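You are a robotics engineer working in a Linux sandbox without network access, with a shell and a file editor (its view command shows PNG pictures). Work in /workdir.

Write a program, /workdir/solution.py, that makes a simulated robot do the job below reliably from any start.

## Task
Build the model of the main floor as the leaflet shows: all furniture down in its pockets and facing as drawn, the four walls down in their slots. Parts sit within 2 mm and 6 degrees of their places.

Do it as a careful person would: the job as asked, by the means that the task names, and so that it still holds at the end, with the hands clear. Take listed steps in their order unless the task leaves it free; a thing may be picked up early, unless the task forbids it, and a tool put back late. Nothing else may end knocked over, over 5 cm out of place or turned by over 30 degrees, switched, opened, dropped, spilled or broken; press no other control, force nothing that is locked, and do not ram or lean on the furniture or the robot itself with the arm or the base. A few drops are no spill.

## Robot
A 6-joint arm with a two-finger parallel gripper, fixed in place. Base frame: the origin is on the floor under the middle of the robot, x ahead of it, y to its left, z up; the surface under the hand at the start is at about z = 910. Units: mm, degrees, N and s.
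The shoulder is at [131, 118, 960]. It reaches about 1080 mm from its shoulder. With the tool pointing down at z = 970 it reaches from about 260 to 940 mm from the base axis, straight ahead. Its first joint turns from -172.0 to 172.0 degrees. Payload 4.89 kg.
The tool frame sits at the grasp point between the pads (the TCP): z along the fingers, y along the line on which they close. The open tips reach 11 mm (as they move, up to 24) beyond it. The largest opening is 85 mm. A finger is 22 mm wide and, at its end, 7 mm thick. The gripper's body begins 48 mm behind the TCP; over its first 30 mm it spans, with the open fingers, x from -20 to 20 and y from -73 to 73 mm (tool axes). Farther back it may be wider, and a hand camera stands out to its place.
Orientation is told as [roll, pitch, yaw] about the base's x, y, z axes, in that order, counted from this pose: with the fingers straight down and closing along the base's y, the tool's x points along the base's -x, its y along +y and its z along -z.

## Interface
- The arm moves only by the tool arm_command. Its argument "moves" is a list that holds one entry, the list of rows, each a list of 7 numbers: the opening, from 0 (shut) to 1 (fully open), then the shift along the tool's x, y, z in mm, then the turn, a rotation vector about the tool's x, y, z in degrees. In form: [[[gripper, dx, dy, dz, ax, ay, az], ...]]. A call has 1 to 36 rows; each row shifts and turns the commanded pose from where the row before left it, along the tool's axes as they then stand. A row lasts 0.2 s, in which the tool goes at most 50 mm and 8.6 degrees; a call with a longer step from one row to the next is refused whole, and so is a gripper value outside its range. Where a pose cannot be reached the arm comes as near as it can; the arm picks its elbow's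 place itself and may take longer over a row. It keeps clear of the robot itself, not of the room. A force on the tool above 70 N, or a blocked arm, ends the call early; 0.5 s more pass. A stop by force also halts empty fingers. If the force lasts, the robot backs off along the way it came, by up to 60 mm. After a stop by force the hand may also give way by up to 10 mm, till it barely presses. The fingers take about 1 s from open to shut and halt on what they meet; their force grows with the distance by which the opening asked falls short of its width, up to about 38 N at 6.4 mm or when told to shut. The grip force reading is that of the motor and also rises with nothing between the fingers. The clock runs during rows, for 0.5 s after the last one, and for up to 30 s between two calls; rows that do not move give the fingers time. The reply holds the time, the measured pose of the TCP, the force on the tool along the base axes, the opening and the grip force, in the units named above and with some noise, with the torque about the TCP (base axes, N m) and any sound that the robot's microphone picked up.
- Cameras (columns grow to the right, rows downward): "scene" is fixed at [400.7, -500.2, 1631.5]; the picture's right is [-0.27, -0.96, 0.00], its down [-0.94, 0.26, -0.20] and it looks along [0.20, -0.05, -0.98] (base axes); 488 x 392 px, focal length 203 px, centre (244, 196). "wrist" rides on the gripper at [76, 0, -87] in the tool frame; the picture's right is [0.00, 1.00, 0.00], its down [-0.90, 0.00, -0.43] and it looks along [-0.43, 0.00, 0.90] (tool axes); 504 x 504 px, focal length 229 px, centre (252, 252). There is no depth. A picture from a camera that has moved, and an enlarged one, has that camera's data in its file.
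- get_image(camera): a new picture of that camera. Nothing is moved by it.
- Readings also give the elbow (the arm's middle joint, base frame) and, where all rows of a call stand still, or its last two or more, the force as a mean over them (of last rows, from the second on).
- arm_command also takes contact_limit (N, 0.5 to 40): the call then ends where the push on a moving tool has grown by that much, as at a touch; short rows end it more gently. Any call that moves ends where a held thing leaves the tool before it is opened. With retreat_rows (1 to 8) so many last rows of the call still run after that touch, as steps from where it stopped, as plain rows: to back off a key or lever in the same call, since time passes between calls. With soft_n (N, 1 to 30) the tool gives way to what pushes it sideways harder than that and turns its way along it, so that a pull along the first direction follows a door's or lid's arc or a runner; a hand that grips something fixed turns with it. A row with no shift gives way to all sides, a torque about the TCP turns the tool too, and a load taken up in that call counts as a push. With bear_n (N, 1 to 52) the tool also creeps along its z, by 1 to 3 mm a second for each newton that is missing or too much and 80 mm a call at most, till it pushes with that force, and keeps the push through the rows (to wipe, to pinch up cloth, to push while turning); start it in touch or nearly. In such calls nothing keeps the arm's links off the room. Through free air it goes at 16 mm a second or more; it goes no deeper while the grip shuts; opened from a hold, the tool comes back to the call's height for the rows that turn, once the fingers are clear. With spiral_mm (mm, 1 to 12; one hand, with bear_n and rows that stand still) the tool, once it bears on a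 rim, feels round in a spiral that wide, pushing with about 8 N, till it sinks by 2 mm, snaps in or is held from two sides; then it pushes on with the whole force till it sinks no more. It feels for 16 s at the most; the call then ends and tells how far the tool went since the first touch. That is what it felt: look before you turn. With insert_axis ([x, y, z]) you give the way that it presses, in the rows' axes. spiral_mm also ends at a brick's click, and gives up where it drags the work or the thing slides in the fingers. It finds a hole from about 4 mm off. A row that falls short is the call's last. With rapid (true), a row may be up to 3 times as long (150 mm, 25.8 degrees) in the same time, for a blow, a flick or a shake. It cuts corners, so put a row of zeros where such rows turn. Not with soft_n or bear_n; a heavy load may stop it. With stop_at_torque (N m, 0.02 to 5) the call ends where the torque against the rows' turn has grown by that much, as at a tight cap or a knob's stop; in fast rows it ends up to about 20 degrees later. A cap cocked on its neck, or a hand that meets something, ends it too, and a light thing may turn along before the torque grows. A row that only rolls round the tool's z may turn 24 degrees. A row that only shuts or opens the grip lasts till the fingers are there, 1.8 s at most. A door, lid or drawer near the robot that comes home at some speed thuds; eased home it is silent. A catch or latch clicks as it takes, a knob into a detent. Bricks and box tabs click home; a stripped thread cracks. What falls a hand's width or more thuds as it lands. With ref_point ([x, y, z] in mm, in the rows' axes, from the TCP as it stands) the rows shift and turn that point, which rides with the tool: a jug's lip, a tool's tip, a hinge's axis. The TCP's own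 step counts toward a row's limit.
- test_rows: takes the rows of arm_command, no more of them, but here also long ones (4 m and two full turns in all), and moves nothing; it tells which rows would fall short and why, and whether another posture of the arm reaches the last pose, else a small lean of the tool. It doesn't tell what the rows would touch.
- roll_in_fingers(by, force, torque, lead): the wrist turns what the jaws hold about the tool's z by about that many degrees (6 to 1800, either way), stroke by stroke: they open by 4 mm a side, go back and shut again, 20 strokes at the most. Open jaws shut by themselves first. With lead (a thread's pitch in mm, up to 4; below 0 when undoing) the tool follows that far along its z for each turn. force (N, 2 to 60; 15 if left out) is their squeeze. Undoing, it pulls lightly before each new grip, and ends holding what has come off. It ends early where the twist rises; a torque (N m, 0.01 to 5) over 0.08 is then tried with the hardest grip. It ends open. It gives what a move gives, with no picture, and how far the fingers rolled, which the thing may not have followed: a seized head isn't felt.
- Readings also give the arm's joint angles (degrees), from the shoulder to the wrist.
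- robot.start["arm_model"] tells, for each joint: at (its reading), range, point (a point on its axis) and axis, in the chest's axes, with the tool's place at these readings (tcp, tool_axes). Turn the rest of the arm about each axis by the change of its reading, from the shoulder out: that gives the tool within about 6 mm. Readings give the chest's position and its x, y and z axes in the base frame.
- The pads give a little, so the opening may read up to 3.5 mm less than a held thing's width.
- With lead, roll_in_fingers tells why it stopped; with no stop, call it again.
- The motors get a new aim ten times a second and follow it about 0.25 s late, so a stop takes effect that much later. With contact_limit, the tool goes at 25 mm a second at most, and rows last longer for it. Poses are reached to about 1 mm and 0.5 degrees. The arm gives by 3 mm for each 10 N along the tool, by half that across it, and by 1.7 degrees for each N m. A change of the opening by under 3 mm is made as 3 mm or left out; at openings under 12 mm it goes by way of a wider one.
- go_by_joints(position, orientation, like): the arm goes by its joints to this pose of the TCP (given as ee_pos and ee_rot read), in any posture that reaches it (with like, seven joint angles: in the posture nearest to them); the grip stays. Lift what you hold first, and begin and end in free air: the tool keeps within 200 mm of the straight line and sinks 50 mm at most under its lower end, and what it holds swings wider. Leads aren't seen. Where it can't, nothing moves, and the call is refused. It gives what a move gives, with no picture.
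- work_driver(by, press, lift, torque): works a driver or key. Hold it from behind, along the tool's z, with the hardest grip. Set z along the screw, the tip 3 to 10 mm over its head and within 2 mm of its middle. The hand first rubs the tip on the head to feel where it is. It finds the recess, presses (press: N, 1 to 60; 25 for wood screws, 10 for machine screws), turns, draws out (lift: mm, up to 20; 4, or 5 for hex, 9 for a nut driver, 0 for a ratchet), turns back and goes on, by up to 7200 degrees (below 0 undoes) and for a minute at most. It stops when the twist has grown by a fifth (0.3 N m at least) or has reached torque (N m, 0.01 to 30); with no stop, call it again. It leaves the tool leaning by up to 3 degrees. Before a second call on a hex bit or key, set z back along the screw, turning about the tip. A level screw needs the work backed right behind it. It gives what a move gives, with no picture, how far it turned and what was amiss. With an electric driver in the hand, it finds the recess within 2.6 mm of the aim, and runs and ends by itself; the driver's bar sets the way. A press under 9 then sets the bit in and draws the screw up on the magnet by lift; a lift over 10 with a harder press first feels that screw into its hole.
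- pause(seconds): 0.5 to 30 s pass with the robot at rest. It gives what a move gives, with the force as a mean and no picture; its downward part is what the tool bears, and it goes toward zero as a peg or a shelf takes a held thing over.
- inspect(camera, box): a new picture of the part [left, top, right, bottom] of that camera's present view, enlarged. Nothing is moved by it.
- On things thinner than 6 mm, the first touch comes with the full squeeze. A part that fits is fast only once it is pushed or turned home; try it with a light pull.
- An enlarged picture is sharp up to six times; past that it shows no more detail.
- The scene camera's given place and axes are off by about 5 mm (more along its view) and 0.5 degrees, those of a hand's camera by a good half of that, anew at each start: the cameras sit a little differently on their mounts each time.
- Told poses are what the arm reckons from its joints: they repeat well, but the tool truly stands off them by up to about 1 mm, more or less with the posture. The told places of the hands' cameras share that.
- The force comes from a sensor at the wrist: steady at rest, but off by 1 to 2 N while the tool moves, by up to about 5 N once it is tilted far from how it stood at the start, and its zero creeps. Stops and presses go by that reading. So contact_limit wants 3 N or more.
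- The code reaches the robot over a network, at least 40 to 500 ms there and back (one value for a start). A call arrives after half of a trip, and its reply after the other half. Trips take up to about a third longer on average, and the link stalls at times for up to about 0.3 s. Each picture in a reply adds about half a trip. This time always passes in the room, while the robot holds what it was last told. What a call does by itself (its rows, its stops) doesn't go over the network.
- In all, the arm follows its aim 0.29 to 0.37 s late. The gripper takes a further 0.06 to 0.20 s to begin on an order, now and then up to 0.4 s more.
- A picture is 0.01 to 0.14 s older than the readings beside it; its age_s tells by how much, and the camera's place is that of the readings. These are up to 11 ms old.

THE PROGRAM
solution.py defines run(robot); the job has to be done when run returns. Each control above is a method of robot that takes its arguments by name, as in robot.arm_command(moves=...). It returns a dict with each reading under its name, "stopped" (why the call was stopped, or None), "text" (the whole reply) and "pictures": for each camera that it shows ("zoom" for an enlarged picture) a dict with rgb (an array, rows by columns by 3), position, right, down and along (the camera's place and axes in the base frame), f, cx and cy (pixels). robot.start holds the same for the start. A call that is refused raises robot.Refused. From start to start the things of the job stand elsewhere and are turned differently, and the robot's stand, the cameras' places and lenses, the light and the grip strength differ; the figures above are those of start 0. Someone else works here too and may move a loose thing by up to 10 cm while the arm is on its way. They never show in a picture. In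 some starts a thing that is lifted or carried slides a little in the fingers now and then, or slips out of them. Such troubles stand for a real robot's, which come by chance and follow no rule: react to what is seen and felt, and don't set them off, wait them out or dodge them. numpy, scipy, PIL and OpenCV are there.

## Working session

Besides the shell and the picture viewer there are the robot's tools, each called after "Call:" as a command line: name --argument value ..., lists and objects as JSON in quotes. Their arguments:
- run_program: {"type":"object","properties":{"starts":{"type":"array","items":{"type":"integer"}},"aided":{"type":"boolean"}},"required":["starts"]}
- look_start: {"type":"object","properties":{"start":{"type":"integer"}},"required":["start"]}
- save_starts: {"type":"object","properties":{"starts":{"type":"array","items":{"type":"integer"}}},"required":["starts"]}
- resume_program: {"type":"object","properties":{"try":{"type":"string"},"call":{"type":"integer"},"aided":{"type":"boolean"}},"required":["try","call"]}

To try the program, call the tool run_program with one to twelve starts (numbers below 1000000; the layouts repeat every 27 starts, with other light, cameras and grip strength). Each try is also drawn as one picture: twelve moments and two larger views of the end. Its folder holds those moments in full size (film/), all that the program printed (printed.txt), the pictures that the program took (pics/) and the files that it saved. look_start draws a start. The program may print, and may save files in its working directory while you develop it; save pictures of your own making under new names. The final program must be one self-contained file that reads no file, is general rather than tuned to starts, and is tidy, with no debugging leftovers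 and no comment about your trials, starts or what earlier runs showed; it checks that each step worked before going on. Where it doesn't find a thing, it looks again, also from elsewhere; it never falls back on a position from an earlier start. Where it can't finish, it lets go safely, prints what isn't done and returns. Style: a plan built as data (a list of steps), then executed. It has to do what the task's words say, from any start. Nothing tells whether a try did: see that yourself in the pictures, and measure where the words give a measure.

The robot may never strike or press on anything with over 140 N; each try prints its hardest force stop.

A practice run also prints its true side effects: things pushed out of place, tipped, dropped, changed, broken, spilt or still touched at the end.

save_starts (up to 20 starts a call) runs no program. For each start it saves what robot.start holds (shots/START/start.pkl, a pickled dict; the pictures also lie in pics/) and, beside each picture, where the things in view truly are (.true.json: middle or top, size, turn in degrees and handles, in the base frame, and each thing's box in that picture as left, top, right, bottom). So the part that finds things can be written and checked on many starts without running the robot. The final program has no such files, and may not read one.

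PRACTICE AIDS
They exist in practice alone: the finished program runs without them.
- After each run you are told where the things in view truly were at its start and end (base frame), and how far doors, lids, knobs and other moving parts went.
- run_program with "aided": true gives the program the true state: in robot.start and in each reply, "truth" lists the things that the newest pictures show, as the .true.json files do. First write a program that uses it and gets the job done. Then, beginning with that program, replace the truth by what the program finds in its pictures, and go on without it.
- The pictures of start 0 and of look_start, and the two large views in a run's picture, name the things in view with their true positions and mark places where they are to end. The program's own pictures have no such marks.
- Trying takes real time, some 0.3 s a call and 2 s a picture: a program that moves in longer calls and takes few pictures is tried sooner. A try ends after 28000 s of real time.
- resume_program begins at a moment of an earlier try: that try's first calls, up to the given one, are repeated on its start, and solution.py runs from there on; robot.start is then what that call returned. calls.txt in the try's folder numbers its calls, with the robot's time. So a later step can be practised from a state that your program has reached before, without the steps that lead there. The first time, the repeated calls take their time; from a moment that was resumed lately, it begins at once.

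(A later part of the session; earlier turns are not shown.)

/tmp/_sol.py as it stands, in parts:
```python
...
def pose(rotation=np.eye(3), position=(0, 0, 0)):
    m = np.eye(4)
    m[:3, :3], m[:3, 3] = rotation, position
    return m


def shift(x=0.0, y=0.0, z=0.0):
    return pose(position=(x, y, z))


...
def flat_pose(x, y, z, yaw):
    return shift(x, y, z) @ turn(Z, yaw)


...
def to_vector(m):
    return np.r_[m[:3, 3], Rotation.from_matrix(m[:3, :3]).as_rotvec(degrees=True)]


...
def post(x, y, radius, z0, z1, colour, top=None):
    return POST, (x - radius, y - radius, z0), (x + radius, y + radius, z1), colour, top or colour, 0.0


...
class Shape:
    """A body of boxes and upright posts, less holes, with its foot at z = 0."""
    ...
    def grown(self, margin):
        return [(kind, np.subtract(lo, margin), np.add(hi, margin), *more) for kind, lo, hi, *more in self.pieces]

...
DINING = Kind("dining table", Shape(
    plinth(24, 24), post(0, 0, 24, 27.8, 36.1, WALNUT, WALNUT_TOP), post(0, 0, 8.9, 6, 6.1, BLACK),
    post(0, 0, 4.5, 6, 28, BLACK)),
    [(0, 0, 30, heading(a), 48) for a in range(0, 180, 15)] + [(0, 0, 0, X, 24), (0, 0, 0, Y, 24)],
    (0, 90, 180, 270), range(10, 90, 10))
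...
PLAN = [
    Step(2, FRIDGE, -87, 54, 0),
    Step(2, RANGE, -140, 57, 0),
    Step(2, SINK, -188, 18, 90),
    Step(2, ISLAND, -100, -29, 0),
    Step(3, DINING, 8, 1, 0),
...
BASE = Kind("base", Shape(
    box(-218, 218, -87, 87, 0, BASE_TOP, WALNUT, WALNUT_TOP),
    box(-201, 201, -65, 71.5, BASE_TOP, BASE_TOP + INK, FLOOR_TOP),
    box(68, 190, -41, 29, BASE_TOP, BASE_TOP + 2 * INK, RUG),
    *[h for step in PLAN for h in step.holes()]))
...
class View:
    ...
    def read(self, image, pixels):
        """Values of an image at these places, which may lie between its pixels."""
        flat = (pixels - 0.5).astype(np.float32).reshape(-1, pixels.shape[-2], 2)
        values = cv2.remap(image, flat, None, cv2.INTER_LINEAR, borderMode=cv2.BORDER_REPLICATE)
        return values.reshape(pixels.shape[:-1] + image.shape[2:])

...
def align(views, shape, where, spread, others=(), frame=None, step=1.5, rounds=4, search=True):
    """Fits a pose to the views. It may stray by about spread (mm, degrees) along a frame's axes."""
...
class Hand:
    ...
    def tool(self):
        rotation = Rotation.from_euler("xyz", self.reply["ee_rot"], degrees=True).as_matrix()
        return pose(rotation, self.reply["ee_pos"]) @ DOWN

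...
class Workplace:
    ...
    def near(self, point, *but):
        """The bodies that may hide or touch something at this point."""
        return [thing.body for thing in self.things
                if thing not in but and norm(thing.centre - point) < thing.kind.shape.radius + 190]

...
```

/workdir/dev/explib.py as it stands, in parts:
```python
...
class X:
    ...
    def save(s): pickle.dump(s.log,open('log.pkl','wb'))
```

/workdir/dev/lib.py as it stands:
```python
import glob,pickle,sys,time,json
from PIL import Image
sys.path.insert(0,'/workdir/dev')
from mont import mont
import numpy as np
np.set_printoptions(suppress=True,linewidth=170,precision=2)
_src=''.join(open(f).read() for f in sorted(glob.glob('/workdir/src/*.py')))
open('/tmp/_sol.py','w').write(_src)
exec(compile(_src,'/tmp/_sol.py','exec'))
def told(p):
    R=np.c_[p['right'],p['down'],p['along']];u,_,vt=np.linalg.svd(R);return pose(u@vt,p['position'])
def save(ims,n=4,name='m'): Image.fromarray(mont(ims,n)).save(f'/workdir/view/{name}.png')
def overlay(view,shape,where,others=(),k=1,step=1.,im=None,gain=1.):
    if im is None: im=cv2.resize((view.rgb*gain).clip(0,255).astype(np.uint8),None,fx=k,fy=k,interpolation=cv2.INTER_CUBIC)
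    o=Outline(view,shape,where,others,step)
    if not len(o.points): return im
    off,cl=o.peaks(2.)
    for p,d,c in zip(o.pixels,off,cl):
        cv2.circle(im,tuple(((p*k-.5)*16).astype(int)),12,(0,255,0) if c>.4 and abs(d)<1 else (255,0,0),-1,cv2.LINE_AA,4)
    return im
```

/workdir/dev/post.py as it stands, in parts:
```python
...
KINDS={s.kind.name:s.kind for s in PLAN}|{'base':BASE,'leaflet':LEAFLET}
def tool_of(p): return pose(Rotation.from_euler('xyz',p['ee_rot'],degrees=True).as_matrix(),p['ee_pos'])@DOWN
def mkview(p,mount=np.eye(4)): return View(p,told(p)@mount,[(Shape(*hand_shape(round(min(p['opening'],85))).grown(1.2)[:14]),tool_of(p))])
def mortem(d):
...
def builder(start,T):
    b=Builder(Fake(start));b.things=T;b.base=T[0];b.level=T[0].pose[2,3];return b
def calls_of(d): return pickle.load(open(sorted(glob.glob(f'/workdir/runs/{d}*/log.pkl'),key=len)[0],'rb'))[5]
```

View /workdir/view/m.png

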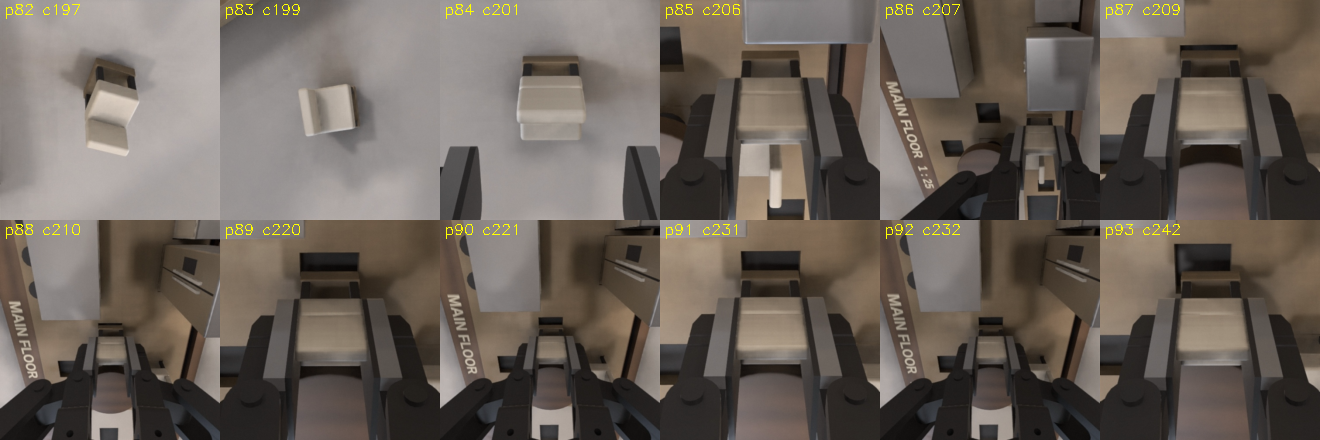

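```bash
cd /workdir; cat > /tmp/g1.py <<'EOF'
exec(open('/workdir/dev/post.py').read())
d='030_start1';log,start,mount,T=mortem(d);b=builder(start,T);calls=calls_of(d);K=KINDS['chair']
print(to_vector(mount))
for i in [*range(201,220),221,222,232,233,253,254,255,264,265]:
    c=calls[i]
    if 'ee_pos' in c[2]: print(i+1,np.array(c[2]['ee_pos']),np.array(c[2]['ee_rot']),c[2].get('opening'),np.array(c[2]['contact_force']),(c[2].get('stopped') or '')[:20])
B=T[0].pose;b.things=[t for t in T if t.kind in (BASE,DINING) or t.kind.name in ('fridge','range','sink counter','island')]
for s in PLAN:
    if s.kind is K: print((B@s.place)[:3,3],s.yaw)
for i in (86,88,90,92,99,101):
    v=mkview(log[i],mount);at=np.array([661,-52,925.]);fr=pose(B[:3,:3],at)
    m=align([v],BASE.shape,B,(1.5,1.5,1,0,0,.4),b.near(at,T[0]),fr,step=2);print(i,to_vector(shift(*-at)@m.pose@inv(B)@shift(*at)),round(m.support,2),round(m.count))
EOF
OMP_NUM_THREADS=1 python3 /tmp/g1.py; grep "taps\|off" runs/030_start1/full.txt | cut -c1-100 | head -20
```

```text
[-1.23 -2.59 -1.98 -0.15 -0.08  0.34]
202 [ 641.5 -466.5  949.4] [  0.    0.2 -18.8] 38.1 [ 0.8 -0.4  0.6] 
203 [ 641.5 -466.5  949.5] [  0.1   0.2 -18.8] 20.0 [0.8 0.  0.6] 
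204 [ 641.5 -466.2  970.8] [  0.1   0.2 -18.8] 20.0 [ 0.3 -0.3 -0.4] 
205 [706.7 -51.2 990.1] [  0.3   0.1 -91. ] 20.0 [ 0.5 -0.5  0.4] 
208 [661.  -51.1 973.8] [  0.1   0.6 -91. ] 20.0 [ 1.2 -0.2  0.1] 
211 [660.6 -57.4 969.6] [ -0.3   0.5 -91. ] 20.0 [0.7 0.3 0.8] stopped in row 13: t
212 [660.2 -57.6 969.5] [ -0.1   0.4 -91. ] 20.0 [0.9 0.1 0.7] stopped in row 10: t
213 [660.  -56.9 969.5] [ -0.1   0.4 -90.9] 20.0 [ 1.  -0.4  0.5] stopped in row 10: t
214 [661.  -56.4 969.5] [ -0.1   0.4 -90.9] 20.0 [ 0.8 -0.6  1. ] stopped in row 9: th
215 [660.1 -56.8 969.5] [ -0.1   0.4 -90.9] 20.0 [ 1.  -0.3  0.6] stopped in row 10: t
216 [660.3 -57.6 969.5] [ -0.1   0.4 -91. ] 20.0 [ 0.7 -0.1  0.7] stopped in row 9: th
217 [663.1 -57.8 969.5] [  0.    0.7 -91.8] 20.0 [-0.3  1.9  7.9] 
218 [663.  -57.9 971.2] [  0.    0.6 -90.9] 20.0 [ 0.3  0.1 -0.1] 
219 [660.9 -57.2 971.8] [  0.    0.6 -90.9] 20.0 [ 0.7 -0.2 -0.2] 
222 [659.9 -57.3 969.6] [  0.1   0.2 -90.4] 20.0 [ 1.1 -0.6  1. ] stopped in row 8: th
223 [661.2 -58.  969.6] [ -0.5   0.5 -90.9] 20.0 [1.  0.  0.9] stopped in row 10: t
233 [660.7 -57.4 969.6] [  0.    0.5 -90.7] 20.0 [1.  0.  0.8] stopped in row 8: th
234 [660.9 -57.9 969.6] [  0.    0.5 -91.2] 20.0 [ 1.1 -0.3  0.7] stopped in row 10: t
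255 [478.9 341.3 949.3] [-0.2 -0.3 29.6] 38.1 [ 0.5 -0.2  0.9] 
256 [478.8 341.3 949.3] [-0.2 -0.3 29.6] 20.0 [ 0.4 -0.2  1. ] 
265 [660.5 -51.5 963.5] [ -0.2   0.1 -90.7] 20.0 [ 0.3 -0.3  1.5] stopped in row 17: t
266 [660.5 -51.4 963.5] [ -0.2   0.1 -90.7] 20.0 [ 0.5 -0.5  1.5] stopped in row 6: th
[699.94 -91.62 924.93] 0
[660.56 -51.01 924.93] 90
[ 659.33 -131.    924.93] -90
[619.95 -90.39 924.93] 180
86 [0.31 0.28 0.74 0.   0.   0.04] 0.77 370
88 [ 0.17  1.2   0.24  0.    0.   -0.03] 0.72 222
90 [ 0.28 -0.03  0.23  0.    0.   -0.02] 0.77 238
92 [0.32 0.24 0.24 0.   0.   0.  ] 0.76 242
99 [0.5  0.41 0.98 0.   0.   0.05] 0.77 408
101 [ 0.03  0.12  0.39  0.    0.   -0.08] 0.87 186
   [67] taps ok [-0.4, -0.4] True
[72 p33 232s] examine 1 0.67/650 fridge off 0.3 -2.2 1.2 -1.2 -0.1 0.2
   [90] taps ok [-1.7, -1.8] True
[95 p42 305s] examine 1 0.59/724 range off -0.3 -0.6 -0.4 -0.3 0.2 -0.1
   [113] taps ok [-1.4, -1.5] True
[118 p51 374s] examine 1 0.82/506 sink counter off -0.4 -0.1 0.3 0.1 0.1 0.0
   [137] taps ok [0.7, 0.6] True
[142 p60 439s] examine 1 0.52/633 island off -0.2 0.3 1.1 -0.0 -0.2 -0.1
   [165] taps ok [4.4, -0.6] True
[170 p72 519s] examine 1 0.67/268 dining table off -0.1 0.4 0.3 0.7 -0.5 4.8
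   [188] taps ok [0.8, 0.6] True
[193 p81 596s] examine 1 0.70/377 chair off -0.2 -0.0 0.7 -0.4 -0.3 -0.5
   [210] taps [5.9, 5.8, 5.8, 5.8, 5.8, 5.8, 5.8] False
   [221] taps [6.7, 6.7, 6.6, 6.5, 6.6, 6.6, 6.4] False
   [232] taps [6.2, 6.2, 6.0, 6.0, 5.9, 5.9, 6.2] False
   [264] taps ok [1.9, 1.9] True
[269 p103 910s] examine 1 0.72/387 chair off -0.7 -1.1 -1.0 0.1 0.0 0.2
   [306] taps ok [1.0, 1.0] True
[311 p119 1007s] examine 1 0.49/318 chair off 0.1 -0.7 -0.7 0.3 -0.3 0.0
   [343] taps ok [1.9, 1.9] True
```

```bash
cd /workdir; cat > /tmp/g2.py <<'EOF'
exec(open('/workdir/dev/post.py').read())
d='030_start1';log,start,mount,T=mortem(d);b=builder(start,T);K=KINDS['chair']
B=T[0].pose;b.things=[t for t in T if t.kind in (BASE,DINING) or t.kind.name in ('fridge','range','sink counter','island')];T0=list(b.things)
ims=[]
for i in (88,90):
  for y0 in (0,-6.3):
    v=mkview(log[i],mount);at=np.array([661,-52,925.]);fr=pose(B[:3,:3],at);tool=tool_of(log[i]);v.screens.append((Shape(*K.shape.grown(1)),flat_pose(*tool[:2,3],tool[2,3]-38.5,-1)))
    S=shift(y=y0);oth=[(s,S@w) for s,w in b.near(at,T[0])]
    for x,wide in ((0,1.5),(0,4),(-5,3),(5,3)):
        m=align([v],BASE.shape,S@B@shift(x),(wide,wide,1,0,0,wide/4),oth,fr,step=2);print(i,y0,x,wide,to_vector(shift(*-at)@m.pose@inv(B)@shift(*at)),round(m.support,3),round(m.count))
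    if i==88: ims.append(overlay(v,BASE.shape,S@B,oth))
save(ims,2)
EOF
OMP_NUM_THREADS=1 python3 /tmp/g2.py
```

```text
88 0 0 1.5 [ 0.14  0.12  0.21  0.    0.   -0.04] 0.904 167
88 0 0 4 [ 0.14  0.12  0.21  0.    0.   -0.04] 0.903 167
88 0 -5 3 [ 0.23  4.99  0.24  0.    0.   -0.04] 0.771 184
88 0 5 3 [ 0.05 -5.62  0.22  0.    0.   -0.04] 0.825 170
88 -6.3 0 1.5 [ 0.05 -6.19  0.22  0.    0.   -0.04] 0.873 140
88 -6.3 0 4 [ 0.05 -6.1   0.22  0.    0.   -0.04] 0.874 140
88 -6.3 -5 3 [ 0.14  0.11  0.21  0.    0.   -0.04] 0.879 154
88 -6.3 5 3 [ -0.03 -11.3    0.23   0.     0.    -0.05] 0.807 152
90 0 0 1.5 [ 0.28 -0.04  0.23  0.    0.   -0.02] 0.865 213
90 0 0 4 [ 0.28 -0.03  0.23  0.    0.   -0.02] 0.865 213
90 0 -5 3 [ 0.28 -0.02  0.23  0.    0.   -0.02] 0.865 213
90 0 5 3 [ 0.2  -5.04  0.23  0.    0.   -0.03] 0.805 210
90 -6.3 0 1.5 [ 0.18 -6.36  0.22  0.    0.   -0.03] 0.841 169
90 -6.3 0 4 [ 0.18 -6.42  0.22  0.    0.   -0.04] 0.846 166
90 -6.3 -5 3 [ 0.29  0.04  0.26  0.    0.   -0.04] 0.874 182
90 -6.3 5 3 [  0.11 -10.48   0.22   0.     0.    -0.04] 0.781 181
```

View /workdir/view/m.png

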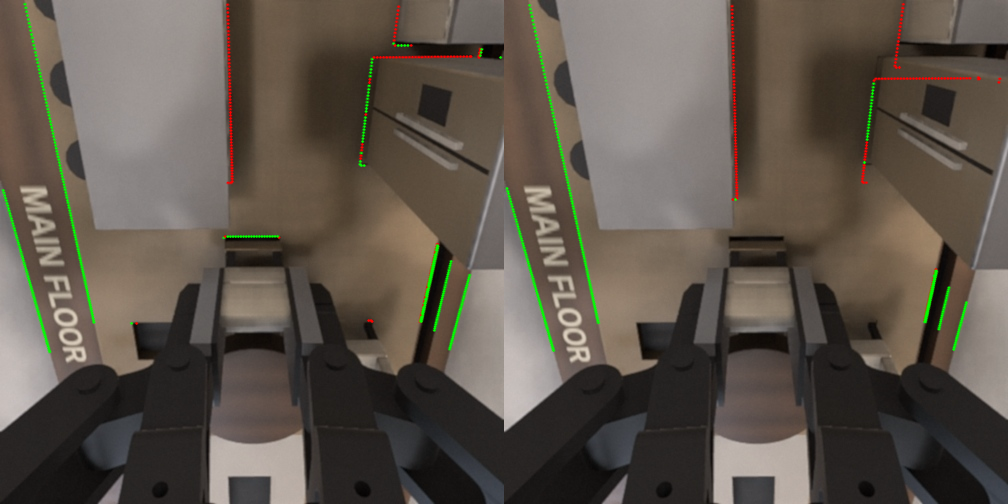

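```bash
cd /workdir && wc -l src/*.py && cat src/80_room.py src/81_survey.py
```

```text
    94 src/10_geometry.py
   108 src/20_shape.py
   197 src/30_models.py
   246 src/40_match.py
    42 src/45_calib.py
   245 src/50_search.py
   247 src/60_arm.py
    87 src/70_hand.py
   119 src/80_room.py
   281 src/81_survey.py
   168 src/82_transfer.py
   452 src/90_build.py
  2286 total


# ------------------------------------------------ what stands on the table

@dataclass(eq=False)
class Thing:
    kind: Kind
    pose: np.ndarray
    step: Step = None       # the step by which it is built in
    view: View = None       # a close view from above that is yet to be used
    measured: bool = False  # whether it was examined since it last may have moved
    known: bool = False     # whether its kind is beyond doubt
    tumbled: bool = False   # whether it may have come to lie any way up
    refused: tuple = ()     # grasps that have failed on it where it is

    @property
    def body(self):
        return self.kind.shape, self.pose

    @property
    def centre(self):
        return apply(self.pose, self.kind.shape.centre)


def slab(towards, near, top):
    """A body that begins so far from the arm's first axis, in this direction."""
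    return Shape(box(near, 1600, -1500, 1500, 600, top, STONE)), flat_pose(*SHOULDER[:2], 0, towards)


class Workplace:
    """The hand, what is known of the things around it, and the ways to look at them."""

    def __init__(self, robot):
        self.hand, self.things, self.level = Hand(robot), [], TABLE_HEIGHT
        self.edge = 0.0, 400.0      # direction and distance of the table's near edge
        self.unseen = []            # space that may hold things not yet found
        self.load = self.grasp = None       # the part in the fingers, and how it is held
        self.fallen = None          # a part that has slipped out and is yet to be looked for
        eye = robot.start["pictures"]["scene"]["position"]
        self.scene_camera = Shape(box(-40, 40, -40, 40, -30, 60, BLACK)), shift(*eye)

    @property
    def table(self):
        return slab(*self.edge, self.level)

    def bodies(self, *but):
        return [thing.body for thing in self.things if thing not in but]

    def near(self, point, *but):
        """The bodies that may hide or touch something at this point."""
        return [thing.body for thing in self.things
                if thing not in but and norm(thing.centre - point) < thing.kind.shape.radius + 190]

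    def space(self):
        bodies = [self.table, self.scene_camera, *self.unseen, *self.bodies(self.load)]
        load = self.load and (self.load.kind.shape, inv(self.grasp.tool))
        return Space(bodies, max(self.hand.opening, self.hand.asked), load)

    def go(self, tool):
        space = self.space()
        ends = self.hand.joints, joints_for(tool)
        joints = space.low_route(*ends) if self.load else None
        if joints is None:
            joints = space.route(*ends, self.level + WALL_HEIGHT + 20)
        stopped = "there is no free way" if joints is None else self.hand.travel(joints, space)
        self.check_load()
        if stopped:
            raise Trouble(f"the arm did not get there: {stopped}")

    def carry(self, *tools, **options):
        self.hand.line(*tools, **options)
        self.check_load()

    def check_load(self):
        if self.load:
            self.load.pose = self.hand.tool @ inv(self.grasp.tool)
            if self.hand.opening < self.grasp.width / 2:
                self.load, self.fallen = None, self.load
                raise Trouble("it slipped out of the fingers")

    def viewpoints(self, target, distance, slant, azimuths, roll=180, points=None, blockers=()):
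        """Tool poses, best first, from which the camera sees the points at a target about as wished."""
        a, b, c, d, e, f = HALTON.T
        slants, aside = np.clip(slant + 55 * b ** 3, 0, 62), 180 * a ** 3
        distances = distance * 1.7 ** (0.6 * c ** 3 + 0.4 * c ** 4)
        angles = np.c_[np.resize(azimuths, len(a)) + aside, 180 - slants, roll * d]
        sight = Rotation.from_euler("ZYZ", angles, degrees=True)
        tools = np.tile(np.eye(4), (len(a), 1, 1))
        tools[:, :3, :3] = (sight * Rotation.from_euler("YX", np.c_[8 + 8 * e, 12 * f], degrees=True)).as_matrix()
        eyes = target - distances[:, None] * sight.apply(Z)
        tools[:, :3, 3] = eyes - tools[:, :3, :3] @ self.hand.lens[:3, 3]
        joints = joints_for(tools)
        cost = (((slants - slant) / 12) ** 2 + (np.log(distances / distance) / 0.25) ** 2 + (aside / 25) ** 2
                + norm((joints - self.hand.joints) * JOINT_SWEEP, axis=1) / 400 + 3 * (1 + tools[:, 2, 2]))
        reachable = np.flatnonzero(within_range(joints))
        order, space, chosen = reachable[np.argsort(cost[reachable])], self.space(), []
        for first in range(0, len(order), 40):
            batch = order[first:first + 40]
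            for i in batch[space.room(joints[batch])[0] > 15]:
                chosen.append((cost[i] + (0 if points is None else 25 * hidden(points, eyes[i], blockers)), i))
            if chosen and min(chosen)[0] < cost[batch[-1]]:
                break
        return [tools[i] for _, i in sorted(chosen)]

    def look(self, target, radius, *wishes, **more):
        """Goes where the target can be seen, and takes a picture of so many mm around it."""
        for tool in self.viewpoints(target, *wishes, **more)[:4]:
            with contextlib.suppress(Trouble):
                self.go(tool)
                return self.hand.picture(target, radius)
        raise Trouble("there is no place to look from")

    def looks(self, wishes):
        """The views for as many of these wishes as can be met."""
        views = []
        for wish in wishes:
            with contextlib.suppress(Trouble):
                views.append(self.look(*wish))
        return views


ALL_ROUND = tuple(range(0, 360, 30))
BASE_VIEWS = ((0, 8), (90, 8), (-90, 8), (160, 10), (20, 45), (-80, 45))    # azimuth and slant


class Surveyor(Workplace):
    """Finds the table, the base, the leaflet and the parts, and finds again what has moved."""

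    def __init__(self, robot):
        super().__init__(robot)
        self.base = None
        self.mistaken = []      # sightings that a closer look did not bear out

    def survey(self):
        bearings = (-45, 0, 45)
        self.unseen = [slab(b, near, self.level + height) for b in bearings
                       for near, height in ((560, LEAFLET_HEIGHT), (330, WALL_HEIGHT))]
        scene = self.hand.robot.start["pictures"]["scene"]
        scene = View(scene, camera_of(scene))
        self.find_base(scene, self.looks((about_axis(b, 620, self.level), 2000, 540, 33, [b], 10) for b in bearings))
        self.find_edge()
        self.find_leaflet(scene)
        for attempt in range(3):
            self.sweep(attempt)
            if not self.missing():
                break

    @property
    def ahead(self):
        return bearing(self.base.centre - SHOULDER)

    def find_edge(self):
        self.edge = self.ahead, 200.0
        view = self.look(about_axis(self.ahead, 360, self.level), 2000, 400, 0, [self.ahead], 10)
        towards, distance, clear = spot_edge(view, self.ahead)
        if clear > 0.3:
            self.edge = towards, distance - 4

    def find_leaflet(self, scene):
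        """Finds the leaflet, which stands taller than all else, and measures it with the hand's camera."""
        score, where = spot_leaflet(scene, self.ahead, self.level)
        guesses = [apply(where, LEAFLET.shape.centre)] if score > 0.6 else []
        guesses += [about_axis(self.ahead + aside, 1000, self.level + 130) for aside in (20, -20, 0, 40, -40)]
        for guess in guesses:
            for view in self.looks([(guess, 420, 560, 58, [bearing(guess - SHOULDER)], 10)]):
                score, where = spot_leaflet(view, self.ahead, self.level)
                if score > 0.6:
                    match = align([view], LEAFLET.shape, where, (4, 4, 1, 0, 0, 1), step=8, frame=shift(*where[:3, 3]))
                    self.things.append(Thing(LEAFLET, match.pose))
                    return
        raise Trouble("the leaflet was not found")

    def find_base(self, scene, views):
        """Finds the base in wide views, then measures it and the camera's mount from close by."""
        proposals = Chart([scene, *views], flat_pose(400, 0, self.level, 0), (550, 900), 7).proposals(BASE)[:4]
        matches = [align(views, BASE.shape, where, (10, 10, 3, 0, 0, 3), step=5) for where in proposals]
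        for match in sorted(matches, key=lambda match: -match.evidence()):
            middle = apply(match.pose, BASE_TOP * Z)
            ahead = bearing(middle - SHOULDER)
            close = self.looks((middle, 190, 370, slant, [ahead + azimuth], 10) for azimuth, slant in BASE_VIEWS)
            if len(close) >= 3:
                where = align(close, BASE.shape, match.pose, (5, 5, 2, 0, 0, 1.5), step=4).pose
                mount, where, support = calibrate(close, where)
                if support > 0.55:
                    self.hand.mount, self.level, self.base = self.hand.mount @ mount, where[2, 3], Thing(BASE, where)
                    self.things.append(self.base)
                    return
        raise Trouble("the base was not found")

    def track_base(self, views, at, *but):
        """Corrects the base's pose, and that of what is built in, by views of a point of it."""
        others, frame = self.near(at, self.base, *but), pose(self.base.pose[:3, :3], at)
        first, *more = (align(views, BASE.shape, self.base.pose @ shift(x), (wide, wide, 1, 0, 0, wide / 4), others,
                              frame, step=2) for x, wide in ((0, 1.5), (0, 4), (-5, 3), (5, 3)))
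        match = max([first, *(m for m in more if m.support > first.support + 0.015)], key=lambda m: m.support)
        if match.support > 0.45:
            self.move_base(match.pose)
        return match.support > 0.45 or match.count < 60

    def survey_base(self):
        """Views of the base with what is built in, by which it is found anew if it has moved."""
        before, centre = self.base.pose, self.base.centre
        views = self.looks((centre, 250, 400, 12, [self.ahead + azimuth]) for azimuth in (0, 120, 240))
        if self.track_base(views, centre):
            return views
        for where in Chart(views, shift(*before[:3, 3]), (150, 150), 4).proposals(BASE)[:4]:
            self.move_base(align(views, BASE.shape, where, (6, 6, 1, 0, 0, 2), step=4).pose)
            if self.track_base(views, self.base.centre):
                return views
        self.move_base(before)
        raise Trouble("the base was not found again")

    def move_base(self, where):
        change = where @ inv(self.base.pose)
        for thing in self.things:
            if thing.step or thing is self.base:
                thing.pose = change @ thing.pose

    def over_base(self, point):
        return covers(*self.base.body, point)

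    def on_table(self, point):
        """Whether a point lies beyond the table's near edge and within the arm's reach."""
        towards, distance = self.edge
        return (point - SHOULDER) @ heading(towards) > distance - 30 and norm((point - SHOULDER)[:2]) < 1120

    def missing(self):
        """The kinds of the parts whose places are not known; a family goes by its first kind."""
        count = collections.Counter(family(step.kind)[0] for step in PLAN)
        return list((count - collections.Counter(family(thing.kind)[0] for thing in self.things)).elements())

    def sweep(self, attempt, fallen=False):
        """Looks over the whole table for the missing parts; three attempts in a row look from different places."""
        span, further, slant = ((55, 0, 0), (62, 70, 12), (69, -50, 24))[attempt % 3]
        ahead, wishes = self.ahead, []
        for ring, out in enumerate(np.array([470, 700, 930]) + further):
            for aside in spaced(-span, span, np.degrees(310 / out))[::(-1) ** ring]:
                wishes.append((about_axis(ahead + aside, out, self.level), 230, 410, slant, ALL_ROUND))
        self.search(self.high_looks(wishes), shift(*about_axis(ahead, 650, 0)) @ turn(Z, ahead), (500, 950), fallen)

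    def search_around(self, point, reach, fallen):
        """Looks for the missing parts within reach of a point."""
        spot, outward = np.r_[point[:2], self.level], bearing(point - SHOULDER)
        views = self.high_looks((spot, reach + 20, 230 + reach, 15, [outward + azimuth]) for azimuth in (0, 120, 240))
        self.search(views, shift(*point[:2]), (reach + 30, reach + 30), fallen)

    def high_looks(self, wishes):
        """Views for which the arm stays above all that may stand on the table unseen."""
        self.unseen = [slab(*self.edge, self.level + WALL_HEIGHT)]
        views = self.looks(wishes)
        self.unseen = []
        return views

    def search(self, views, frame, half, fallen):
        """Adds the missing parts that these views show: walls first, since they hide the rest."""
        for view in views:
            view.screens += [thing.body for thing in self.things if thing.kind is LEAFLET]
        chart, floors = Chart(views, shift(z=self.level) @ frame, half, 2.5), (0, BASE_TOP) if fallen else (0,)

        @functools.cache
        def sighter(kind, way_up, floor):
            proposals = [where for where in chart.proposals(kind, way_up, floor) if self.on_table(where[:3, 3])]
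            if kind.rest and way_up:
                return (self.sighting_of_plate(views, kind, where) for where in proposals[:2])
            return (self.sighting(views, kind, where, fallen) for where in proposals
                    if self.over_base(where[:3, 3]) == bool(floor) and self.has_room(kind, where))

        furniture = list(dict.fromkeys(step.kind for step in PLAN if not step.kind.rest))
        for kinds in ([MIRROR_WALL], [WIDE_WALL], furniture):
            sightings = []
            for least, spare in ((0.55, 1), (0.45, 4), (0.4, 16)):
                for kind, floor in itertools.product(set(kinds) & set(self.missing()), floors):
                    for way_up in range(len(ways_up(kind)) if fallen else 1):
                        tries = self.missing().count(kind) + (1 if way_up or floor else spare)
                        sightings += itertools.islice(sighter(kind, way_up, floor), tries)
                for score, thing in sorted(sightings, key=lambda sighting: -sighting[0]):
                    wanted = score > least and family(thing.kind)[0] in self.missing()
                    if wanted and self.on_table(thing.centre) and self.has_room(thing.kind, thing.pose):
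                        self.add(thing)
            if fallen and WIDE_WALL in kinds:
                self.track_rests(views, self.rests())

    def add(self, thing):
        """Takes note of a part, and of the rest with which a wall was sighted."""
        if thing.kind.rest and not thing.tumbled and not self.seat_of(thing.kind, thing.pose):
            rest = Thing(thing.kind.rest, thing.pose @ inv(thing.kind.stance))
            self.things = [other for other in self.things
                           if other not in self.rests() or not clashes(*rest.body, [other.body])] + [rest]
        self.things.append(thing)

    def rests(self):
        return [thing for thing in self.things if any(thing.kind is step.kind.rest for step in PLAN)]

    def track_rests(self, views, rests):
        """Corrects the poses of rests, which a wall may have nudged, and forgets those that are gone."""
        for rest in rests:
            shape, others = rest.kind.shape, self.near(rest.centre, rest)
            seen_in = best_views(views, shape, rest.pose, others, 3)
            first, *more = (align(seen_in, shape, rest.pose @ shift(y=y), (wide, wide, 0.3, 0, 0, wide), others, step=3)
                            for y, wide in ((0, 1.5), (0, 8), (-20, 8), (20, 8)))
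            match = max([first, *more], key=lambda match: match.evidence() + 10 * (match is first))
            if match.support > 0.45 and match.count > 40:
                rest.pose = match.pose
            elif first.support < 0.25 and first.count > 150 and not self.load:
                self.things.remove(rest)

    def seat_of(self, kind, where):
        """The base or the rest in or on which a part stands in this pose; None if there is none."""
        corners = apply(where, kind.shape.corners)
        if not kind.rest:
            return self.base if self.over_base(corners.mean(0)) else None
        foot = corners[np.argsort(corners[:, 2])[:4]].mean(0)
        if abs(where[2, 1]) > 0.2 or foot[2] > self.level + BASE_TOP + 2:
            return None
        return next((seat for seat in (self.base, *self.rests()) if covers(*seat.body, foot)), None)

    def has_room(self, kind, where):
        centre = apply(where, kind.shape.centre)
        firm = self.near(centre, *(self.rests() if kind.rest else ()))
        return not (clashes(kind.shape, where, firm) or any(
            thing.kind in family(kind) and norm(thing.centre - centre) < 6 for thing in self.mistaken))

    def sighting(self, views, kind, where, fallen):
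        """A proposal fitted to the views, and how well it agrees with them in edges and colours."""
        thing = Thing(kind, where)
        others = self.near(thing.centre)
        views = best_views(views, kind.shape, where, others, 3)
        others += [(kind.rest.shape, where @ inv(kind.stance))] if kind.rest else []
        level = not fallen or kind.rest
        spread = (2, 2, 0.3, 0, 0, 100 / max(kind.shape.radius, 25)) if level else (2, 2, 2, 5, 5, 5)
        match = self.identify(views, thing, spread, others, 15)
        return likelihood(views, thing.kind.shape, match, others), thing

    def sighting_of_plate(self, views, kind, where):
        """The same for a wall that has fallen, by its outline alone."""
        shape, others = plate(kind), self.near(apply(where, kind.shape.centre))
        views, match = best_views(views, shape, where, [], 3), Match(where)
        for spread, hiding in ((5, []), (2.5, []), (1.5, others)):
            match = align(views, shape, match.pose, [spread] * 6, hiding, step=shape.radius / 15)
        return likelihood(views, shape, match, others), Thing(kind, match.pose, tumbled=True)

    def identify(self, views, thing, spread, others, fineness):
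        """Fits a thing to the views, trying the kinds and facings that could be taken for it."""
        step = thing.kind.shape.radius / fineness
        fits = [align(views, *thing.body, spread, others, thing.pose, step)]
        if thing.kind.rest:     # a wall may lean in its seat, and its long edges fit anywhere along it
            shape = plate(thing.kind)
            rough = align(views, shape, thing.pose, spread, others, thing.pose, step).pose
            along = max((align(views, shape, rough @ shift(x), (12, 0.3, *np.minimum(spread[2:], 0.5)), others, rough,
                               step) for x in (0, -30, 30, -60, 60)), key=Match.evidence).pose
            fits += [align(views, thing.kind.shape, where, np.minimum(spread, (1.5, 1.5, 1.5, 0.7, 0.5, 0.5)), others,
                           where, step) for where in (along, thing.pose @ turn(X, 4), thing.pose @ turn(X, -4))]
        best = first = max(fits, key=Match.evidence)
        thing.pose, bar = first.pose, first.evidence() + 0.04 * abs(first.evidence()) + 2
        if first.support < 0.22:
            return first
        known = [thing.kind, *(other.kind for other in self.things if other.step)]
        kinds = [thing.kind, *(kind for kind in family(thing.kind) if not thing.known and kind not in known)]
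        spread = np.minimum(spread, (3, 1, 3, 0.7, 0.5, 0.5) if thing.kind.rest else 3)
        for kind, turned in [(kind, turned) for kind in kinds for turned in doubles(kind, thing.tumbled)][1:]:
            match = align(views, kind.shape, first.pose @ turned, spread, others, first.pose, step)
            if match.evidence() > bar:
                thing.kind, thing.pose, best, bar = kind, match.pose, match, match.evidence()
        return best

    def examine(self, thing):
        """Measures a part from close by. If it is not there, it is searched for nearby."""
        shape, centre = thing.kind.shape, thing.centre
        sight = dict(points=apply(thing.pose, shape.edges(shape.radius / 3)[0]), blockers=self.near(centre, thing))
        radius, distance = max(1.25 * shape.radius, 50), 190 + 0.7 * shape.radius
        faces = bearing(thing.pose[:, 1]) + np.array([160, 200, -20, 20])
        views = [self.look(centre, radius, distance, 42, side, **sight) for side in np.split(faces, 1 + thing.tumbled)]
        views.append(thing.view or self.look(centre, radius, distance, 10, ALL_ROUND, **sight))
        if self.over_base(centre):
            self.track_base(views, centre, thing)
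        others, thing.view = self.near(centre, thing), None
        tries = []
        for spread in ((2, 2, 2, 4, 1, 1.5) if thing.kind.rest else (2, 2, 2, 1.5, 1.5, 3), (5, 5, 5, 6, 6, 8)):
            trial = replace(thing)
            tries.append((self.identify(views, trial, spread, others, 25).support, trial))
            if tries[-1][0] > 0.7:
                break
        support, best = max(tries, key=lambda entry: entry[0])
        if support > 0.5 or support > 0.36 and support_apart(views, *best.body, others) > 0.53:
            thing.kind, thing.pose, thing.measured, thing.known = best.kind, best.pose, True, support > 0.7
            return
        self.mistaken.append(thing)
        self.lose(thing)

    def lose(self, thing, fallen=False):
        """Forgets a part's place and looks for it there, ever more widely."""
        self.things.remove(thing)
        before = set(self.things)
        for reach, lying in ((160 if thing.kind.rest else 130, fallen), (250, True)):
            if family(thing.kind)[0] in self.missing():
                self.search_around(thing.centre, reach, lying)
        for wall_found in (found for found in self.things if found.tumbled and found not in before):
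            middle = plate(wall_found.kind).centre
            flips = (wall_found.pose @ turn_about(middle, axis, 180) for axis in (0 * X, X, Y, Z))
            wall_found.pose = min(flips, key=lambda where: gap(where, thing.pose)[1])
```

```bash
cd /workdir && cat src/82_transfer.py
```

```text
# ------------------------------------------- how to take a part and set it down

@dataclass(eq=False)
class Grasp:
    tool: np.ndarray    # in the part's frame
    width: float
    cost: float = 0.0
    bite: float = 20.0  # how much of the pads' length lies on a wall

    @property
    def pinch(self):
        """The frame, in the tool's, about which a held part slides and swings."""
        return shift(z=tip_reach(self.width) - 10)


def near_end(shape, tool):
    """The lower and upper corner at the camera's end of a wall, for this pose of the tool in the wall's frame."""
    ends = (shape.corners * (1, 0, 1))[[0, 1, 4, 5]].reshape(2, 2, 3)
    return max(ends, key=lambda end: end[1] @ tool[:3, 0])


def by_the_top(tool):
    """Whether a wall is held about the middle of its top, for this pose of the tool in the wall's frame."""
    x, _, z = apply(tool, 15 * Z)
    return abs(x) < 55 and z > 85 and tool[2, 2] < -0.45


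def blindness(shape, tool):
    """The cost of not seeing a held wall's end, which tells how it lies in the fingers."""
    x, _, z = apply(inv(tool @ LENS), near_end(shape, tool)).T
    lower, upper = np.degrees(np.arctan2(x, z))
    return 6 if not -35 < upper < 14 else 0 if upper + 1 < lower < 17 else 2.5


@functools.cache
def grasps_of(kind):
    """Each grip of a kind from either side, at any lean and more or less deep; the plainest first."""
    grasps = []
    for rank, (*point, axis, width) in enumerate(kind.grips):
        options = []
        for side, lean, short in lattice((-1, 1), range(-180, 180, 10), (0, 8, 15) if kind.rest else (0, 5, 10)):
            along = apply(turn(axis, lean), Y if axis[2] else -Z)
            tool = pose(np.c_[np.cross(side * axis, along), side * axis, along], point)
            tool = tool @ shift(z=10 - short - tip_reach(width))
            cost = (5 if axis[2] else (lean / 30) ** 2) + short / 2 + (0 if kind is DINING else 0.4 * min(rank, 8))
            if kind.rest:
                pads = apply(tool, np.outer(tip_reach(width) - np.arange(40), Z))
                bite = (plate(kind).distance(pads) < 0).sum()
                options += [Grasp(tool, width, cost + blindness(kind.shape, tool), bite)] * int(bite > 10)
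            else:
                options.append(Grasp(tool, width, cost))
        hands = carried(np.array([option.tool for option in options]), balls_of(hand_shape(width + 6)))
        grasps += itertools.compress(options, room_for(hands, [(kind.shape, pose())], 3.0) > 1.5)
    return sorted(grasps, key=lambda grasp: grasp.cost)


def can_be_righted(kind, stance):
    """Whether a quarter turn about the line on which the fingers close can stand a part up from this stance."""
    level_grips = any(abs(stance[2, :3] @ axis) + abs(axis[2]) < 0.3 for *_, axis, _ in kind.grips)
    return level_grips and stance[2, 2] > -0.3


@dataclass(eq=False)
class Site:
    """A pose of a part, the bodies that carry it there, the height up to which they reach, and the bodies around."""
    kind: Kind
    where: np.ndarray
    supports: list
    rim: float
    bodies: list
    twist: float = 0.0      # by which the closing fingers are to turn the part

    def depth(self, where):
        return max(self.rim - apply(where, self.kind.shape.corners)[:, 2].min(), 0)

    def squared(self, grasp):
        """The part's pose once the fingers have turned it, and how much wider they must open for that.

        Furniture swivels on the table. A wall is scooped up by its raised edge, with the hand steeper than it lies.
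        """
        tool, slope = self.where @ grasp.tool, np.tan(np.radians(abs(self.twist)))
        if self.kind.rest:
            pivot, axis = tip_reach(grasp.width) - grasp.bite / 2, tool[:3, 0] * np.sign(tool[2, 1])
            return turn_about(apply(tool, pivot * Z), axis, self.twist) @ self.where, slope * grasp.bite
        return turn_about(apply(tool, grasp.pinch[:3, 3]), Z, self.twist) @ self.where, slope * (22 + grasp.width / 3)

    def berth(self, grasp):
        """The free ways to and from this site for a grasp; None if there are none."""
        turned, slack = self.squared(grasp)
        tool, around = turned @ grasp.tool, [*self.bodies, *self.supports]
        if tool[2, 2] > -0.3 or abs(tool[2, 1]) > 0.45 and not self.kind.rest:
            return None
        joints = joints_for(tool)
        closed = Space(around, grasp.width).room(joints)[0][0] if within_range(joints) else 0
        if closed < 0.8:
            return None
        openings = np.minimum(grasp.width + slack + np.array([18, 12, 7]), WIDEST)
        empties = [Space([*around, (self.kind.shape, self.where)], opening) for opening in openings]
        rooms = [empty.room(joints)[0][0] for empty in empties]
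        best = np.argmax(np.minimum(rooms, 3.5))
        if rooms[best] < 0.8:
            return None
        least = min(closed - 0.3, rooms[best] - 0.3, 1.5)
        clear = self.way_in(tool, empties[best], least)
        lift = None if clear is None else self.way_out(tool, grasp, least)
        if lift is None:
            return None
        cost = 4 / (min(closed, rooms[best]) + 0.5) + max(30 - joints[2], 0) / 10 + abs(self.twist) / 6 + 0.5 * best
        covered = hidden(apply(self.where, self.kind.shape.corners), (tool @ LENS)[:3, 3], self.bodies)
        return Berth(self, grasp, tool, openings[best], clear, lift, cost + 1.5 * covered + abs(joints[5]) / 400)

    def way_in(self, tool, empty, least):
        """A pose above the part from which the open hand can go straight to the grasp."""
        inward = unit((SHOULDER - tool[:3, 3]) * (1, 1, 0))
        inward -= tool[:3, 1] * (tool[:3, 1] @ inward)
        top, along = apply(self.where, self.kind.shape.corners)[:, 2].max(), tool[:3, 2]
        rise = max(top + 14 - apply(tool, tip_reach(empty.opening) * Z)[2], 25)
        backs = (shift(*(way * min(rise / way[2], 90))) @ tool
                 for way in (unit(Z - along), -along, Z, unit(Z + 2 * inward)))
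        return next((back for back in backs if empty.room_along(back) > 4 and empty.room_along(tool, back) > least),
                    None)

    def way_out(self, tool, grasp, least):
        """Poses that lift the part out of its seat and well clear of all around."""
        load, out = (self.kind.shape, inv(grasp.tool)), shift(z=self.depth(tool @ inv(grasp.tool)) + 4) @ tool
        loaded = Space(self.bodies, grasp.width, load)
        least = min(least, loaded.room_along(tool) - 0.5)
        raised = Space([*self.bodies, *self.supports], grasp.width, load)
        asides = [0 * X, *(far * heading(angle) for far in (22, 45) for angle in range(0, 360, 45))]
        moves = np.array([aside + rise * Z for aside in asides for rise in (18, 40, 65, 100, 135)])
        ends = np.array([shift(*move) @ out for move in moves])
        rooms = raised.room(joints_for(ends))[0]
        for i in np.argsort(moves[:, 2] + 0.3 * norm(moves, axis=1) - 8 * np.minimum(rooms, 16))[:8]:
            if rooms[i] > 4 and loaded.room_along(tool, out, ends[i]) > least:
                return [out, ends[i]]
        return None


@dataclass(eq=False)
class Berth:
    """How the hand serves a site: open, it comes and goes by clear, and loaded by lift."""
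    site: Site
    grasp: Grasp
    tool: np.ndarray
    opening: float
    clear: np.ndarray
    lift: list
    cost: float


def cheapest(berths):
    return min(filter(None, berths), key=lambda berth: berth.cost, default=None)


def best_transfer(grasps, sources, targets, limit):
    """The cheapest berths at one of the sources and one of the targets that share a grasp, or None."""
    best = None
    for grasp in grasps:
        if grasp.cost + 1.0 > limit:
            break
        start = next(filter(None, (site.berth(grasp) for site in sources
                                   if grasp.cost + abs(site.twist) / 6 + 1.0 < limit)), None)
        end = start and cheapest(itertools.islice(filter(None, (site.berth(grasp) for site in targets)), 4))
        if end and grasp.cost + start.cost + end.cost < limit:
            best, limit = (start, end), grasp.cost + start.cost + end.cost
    return best
```

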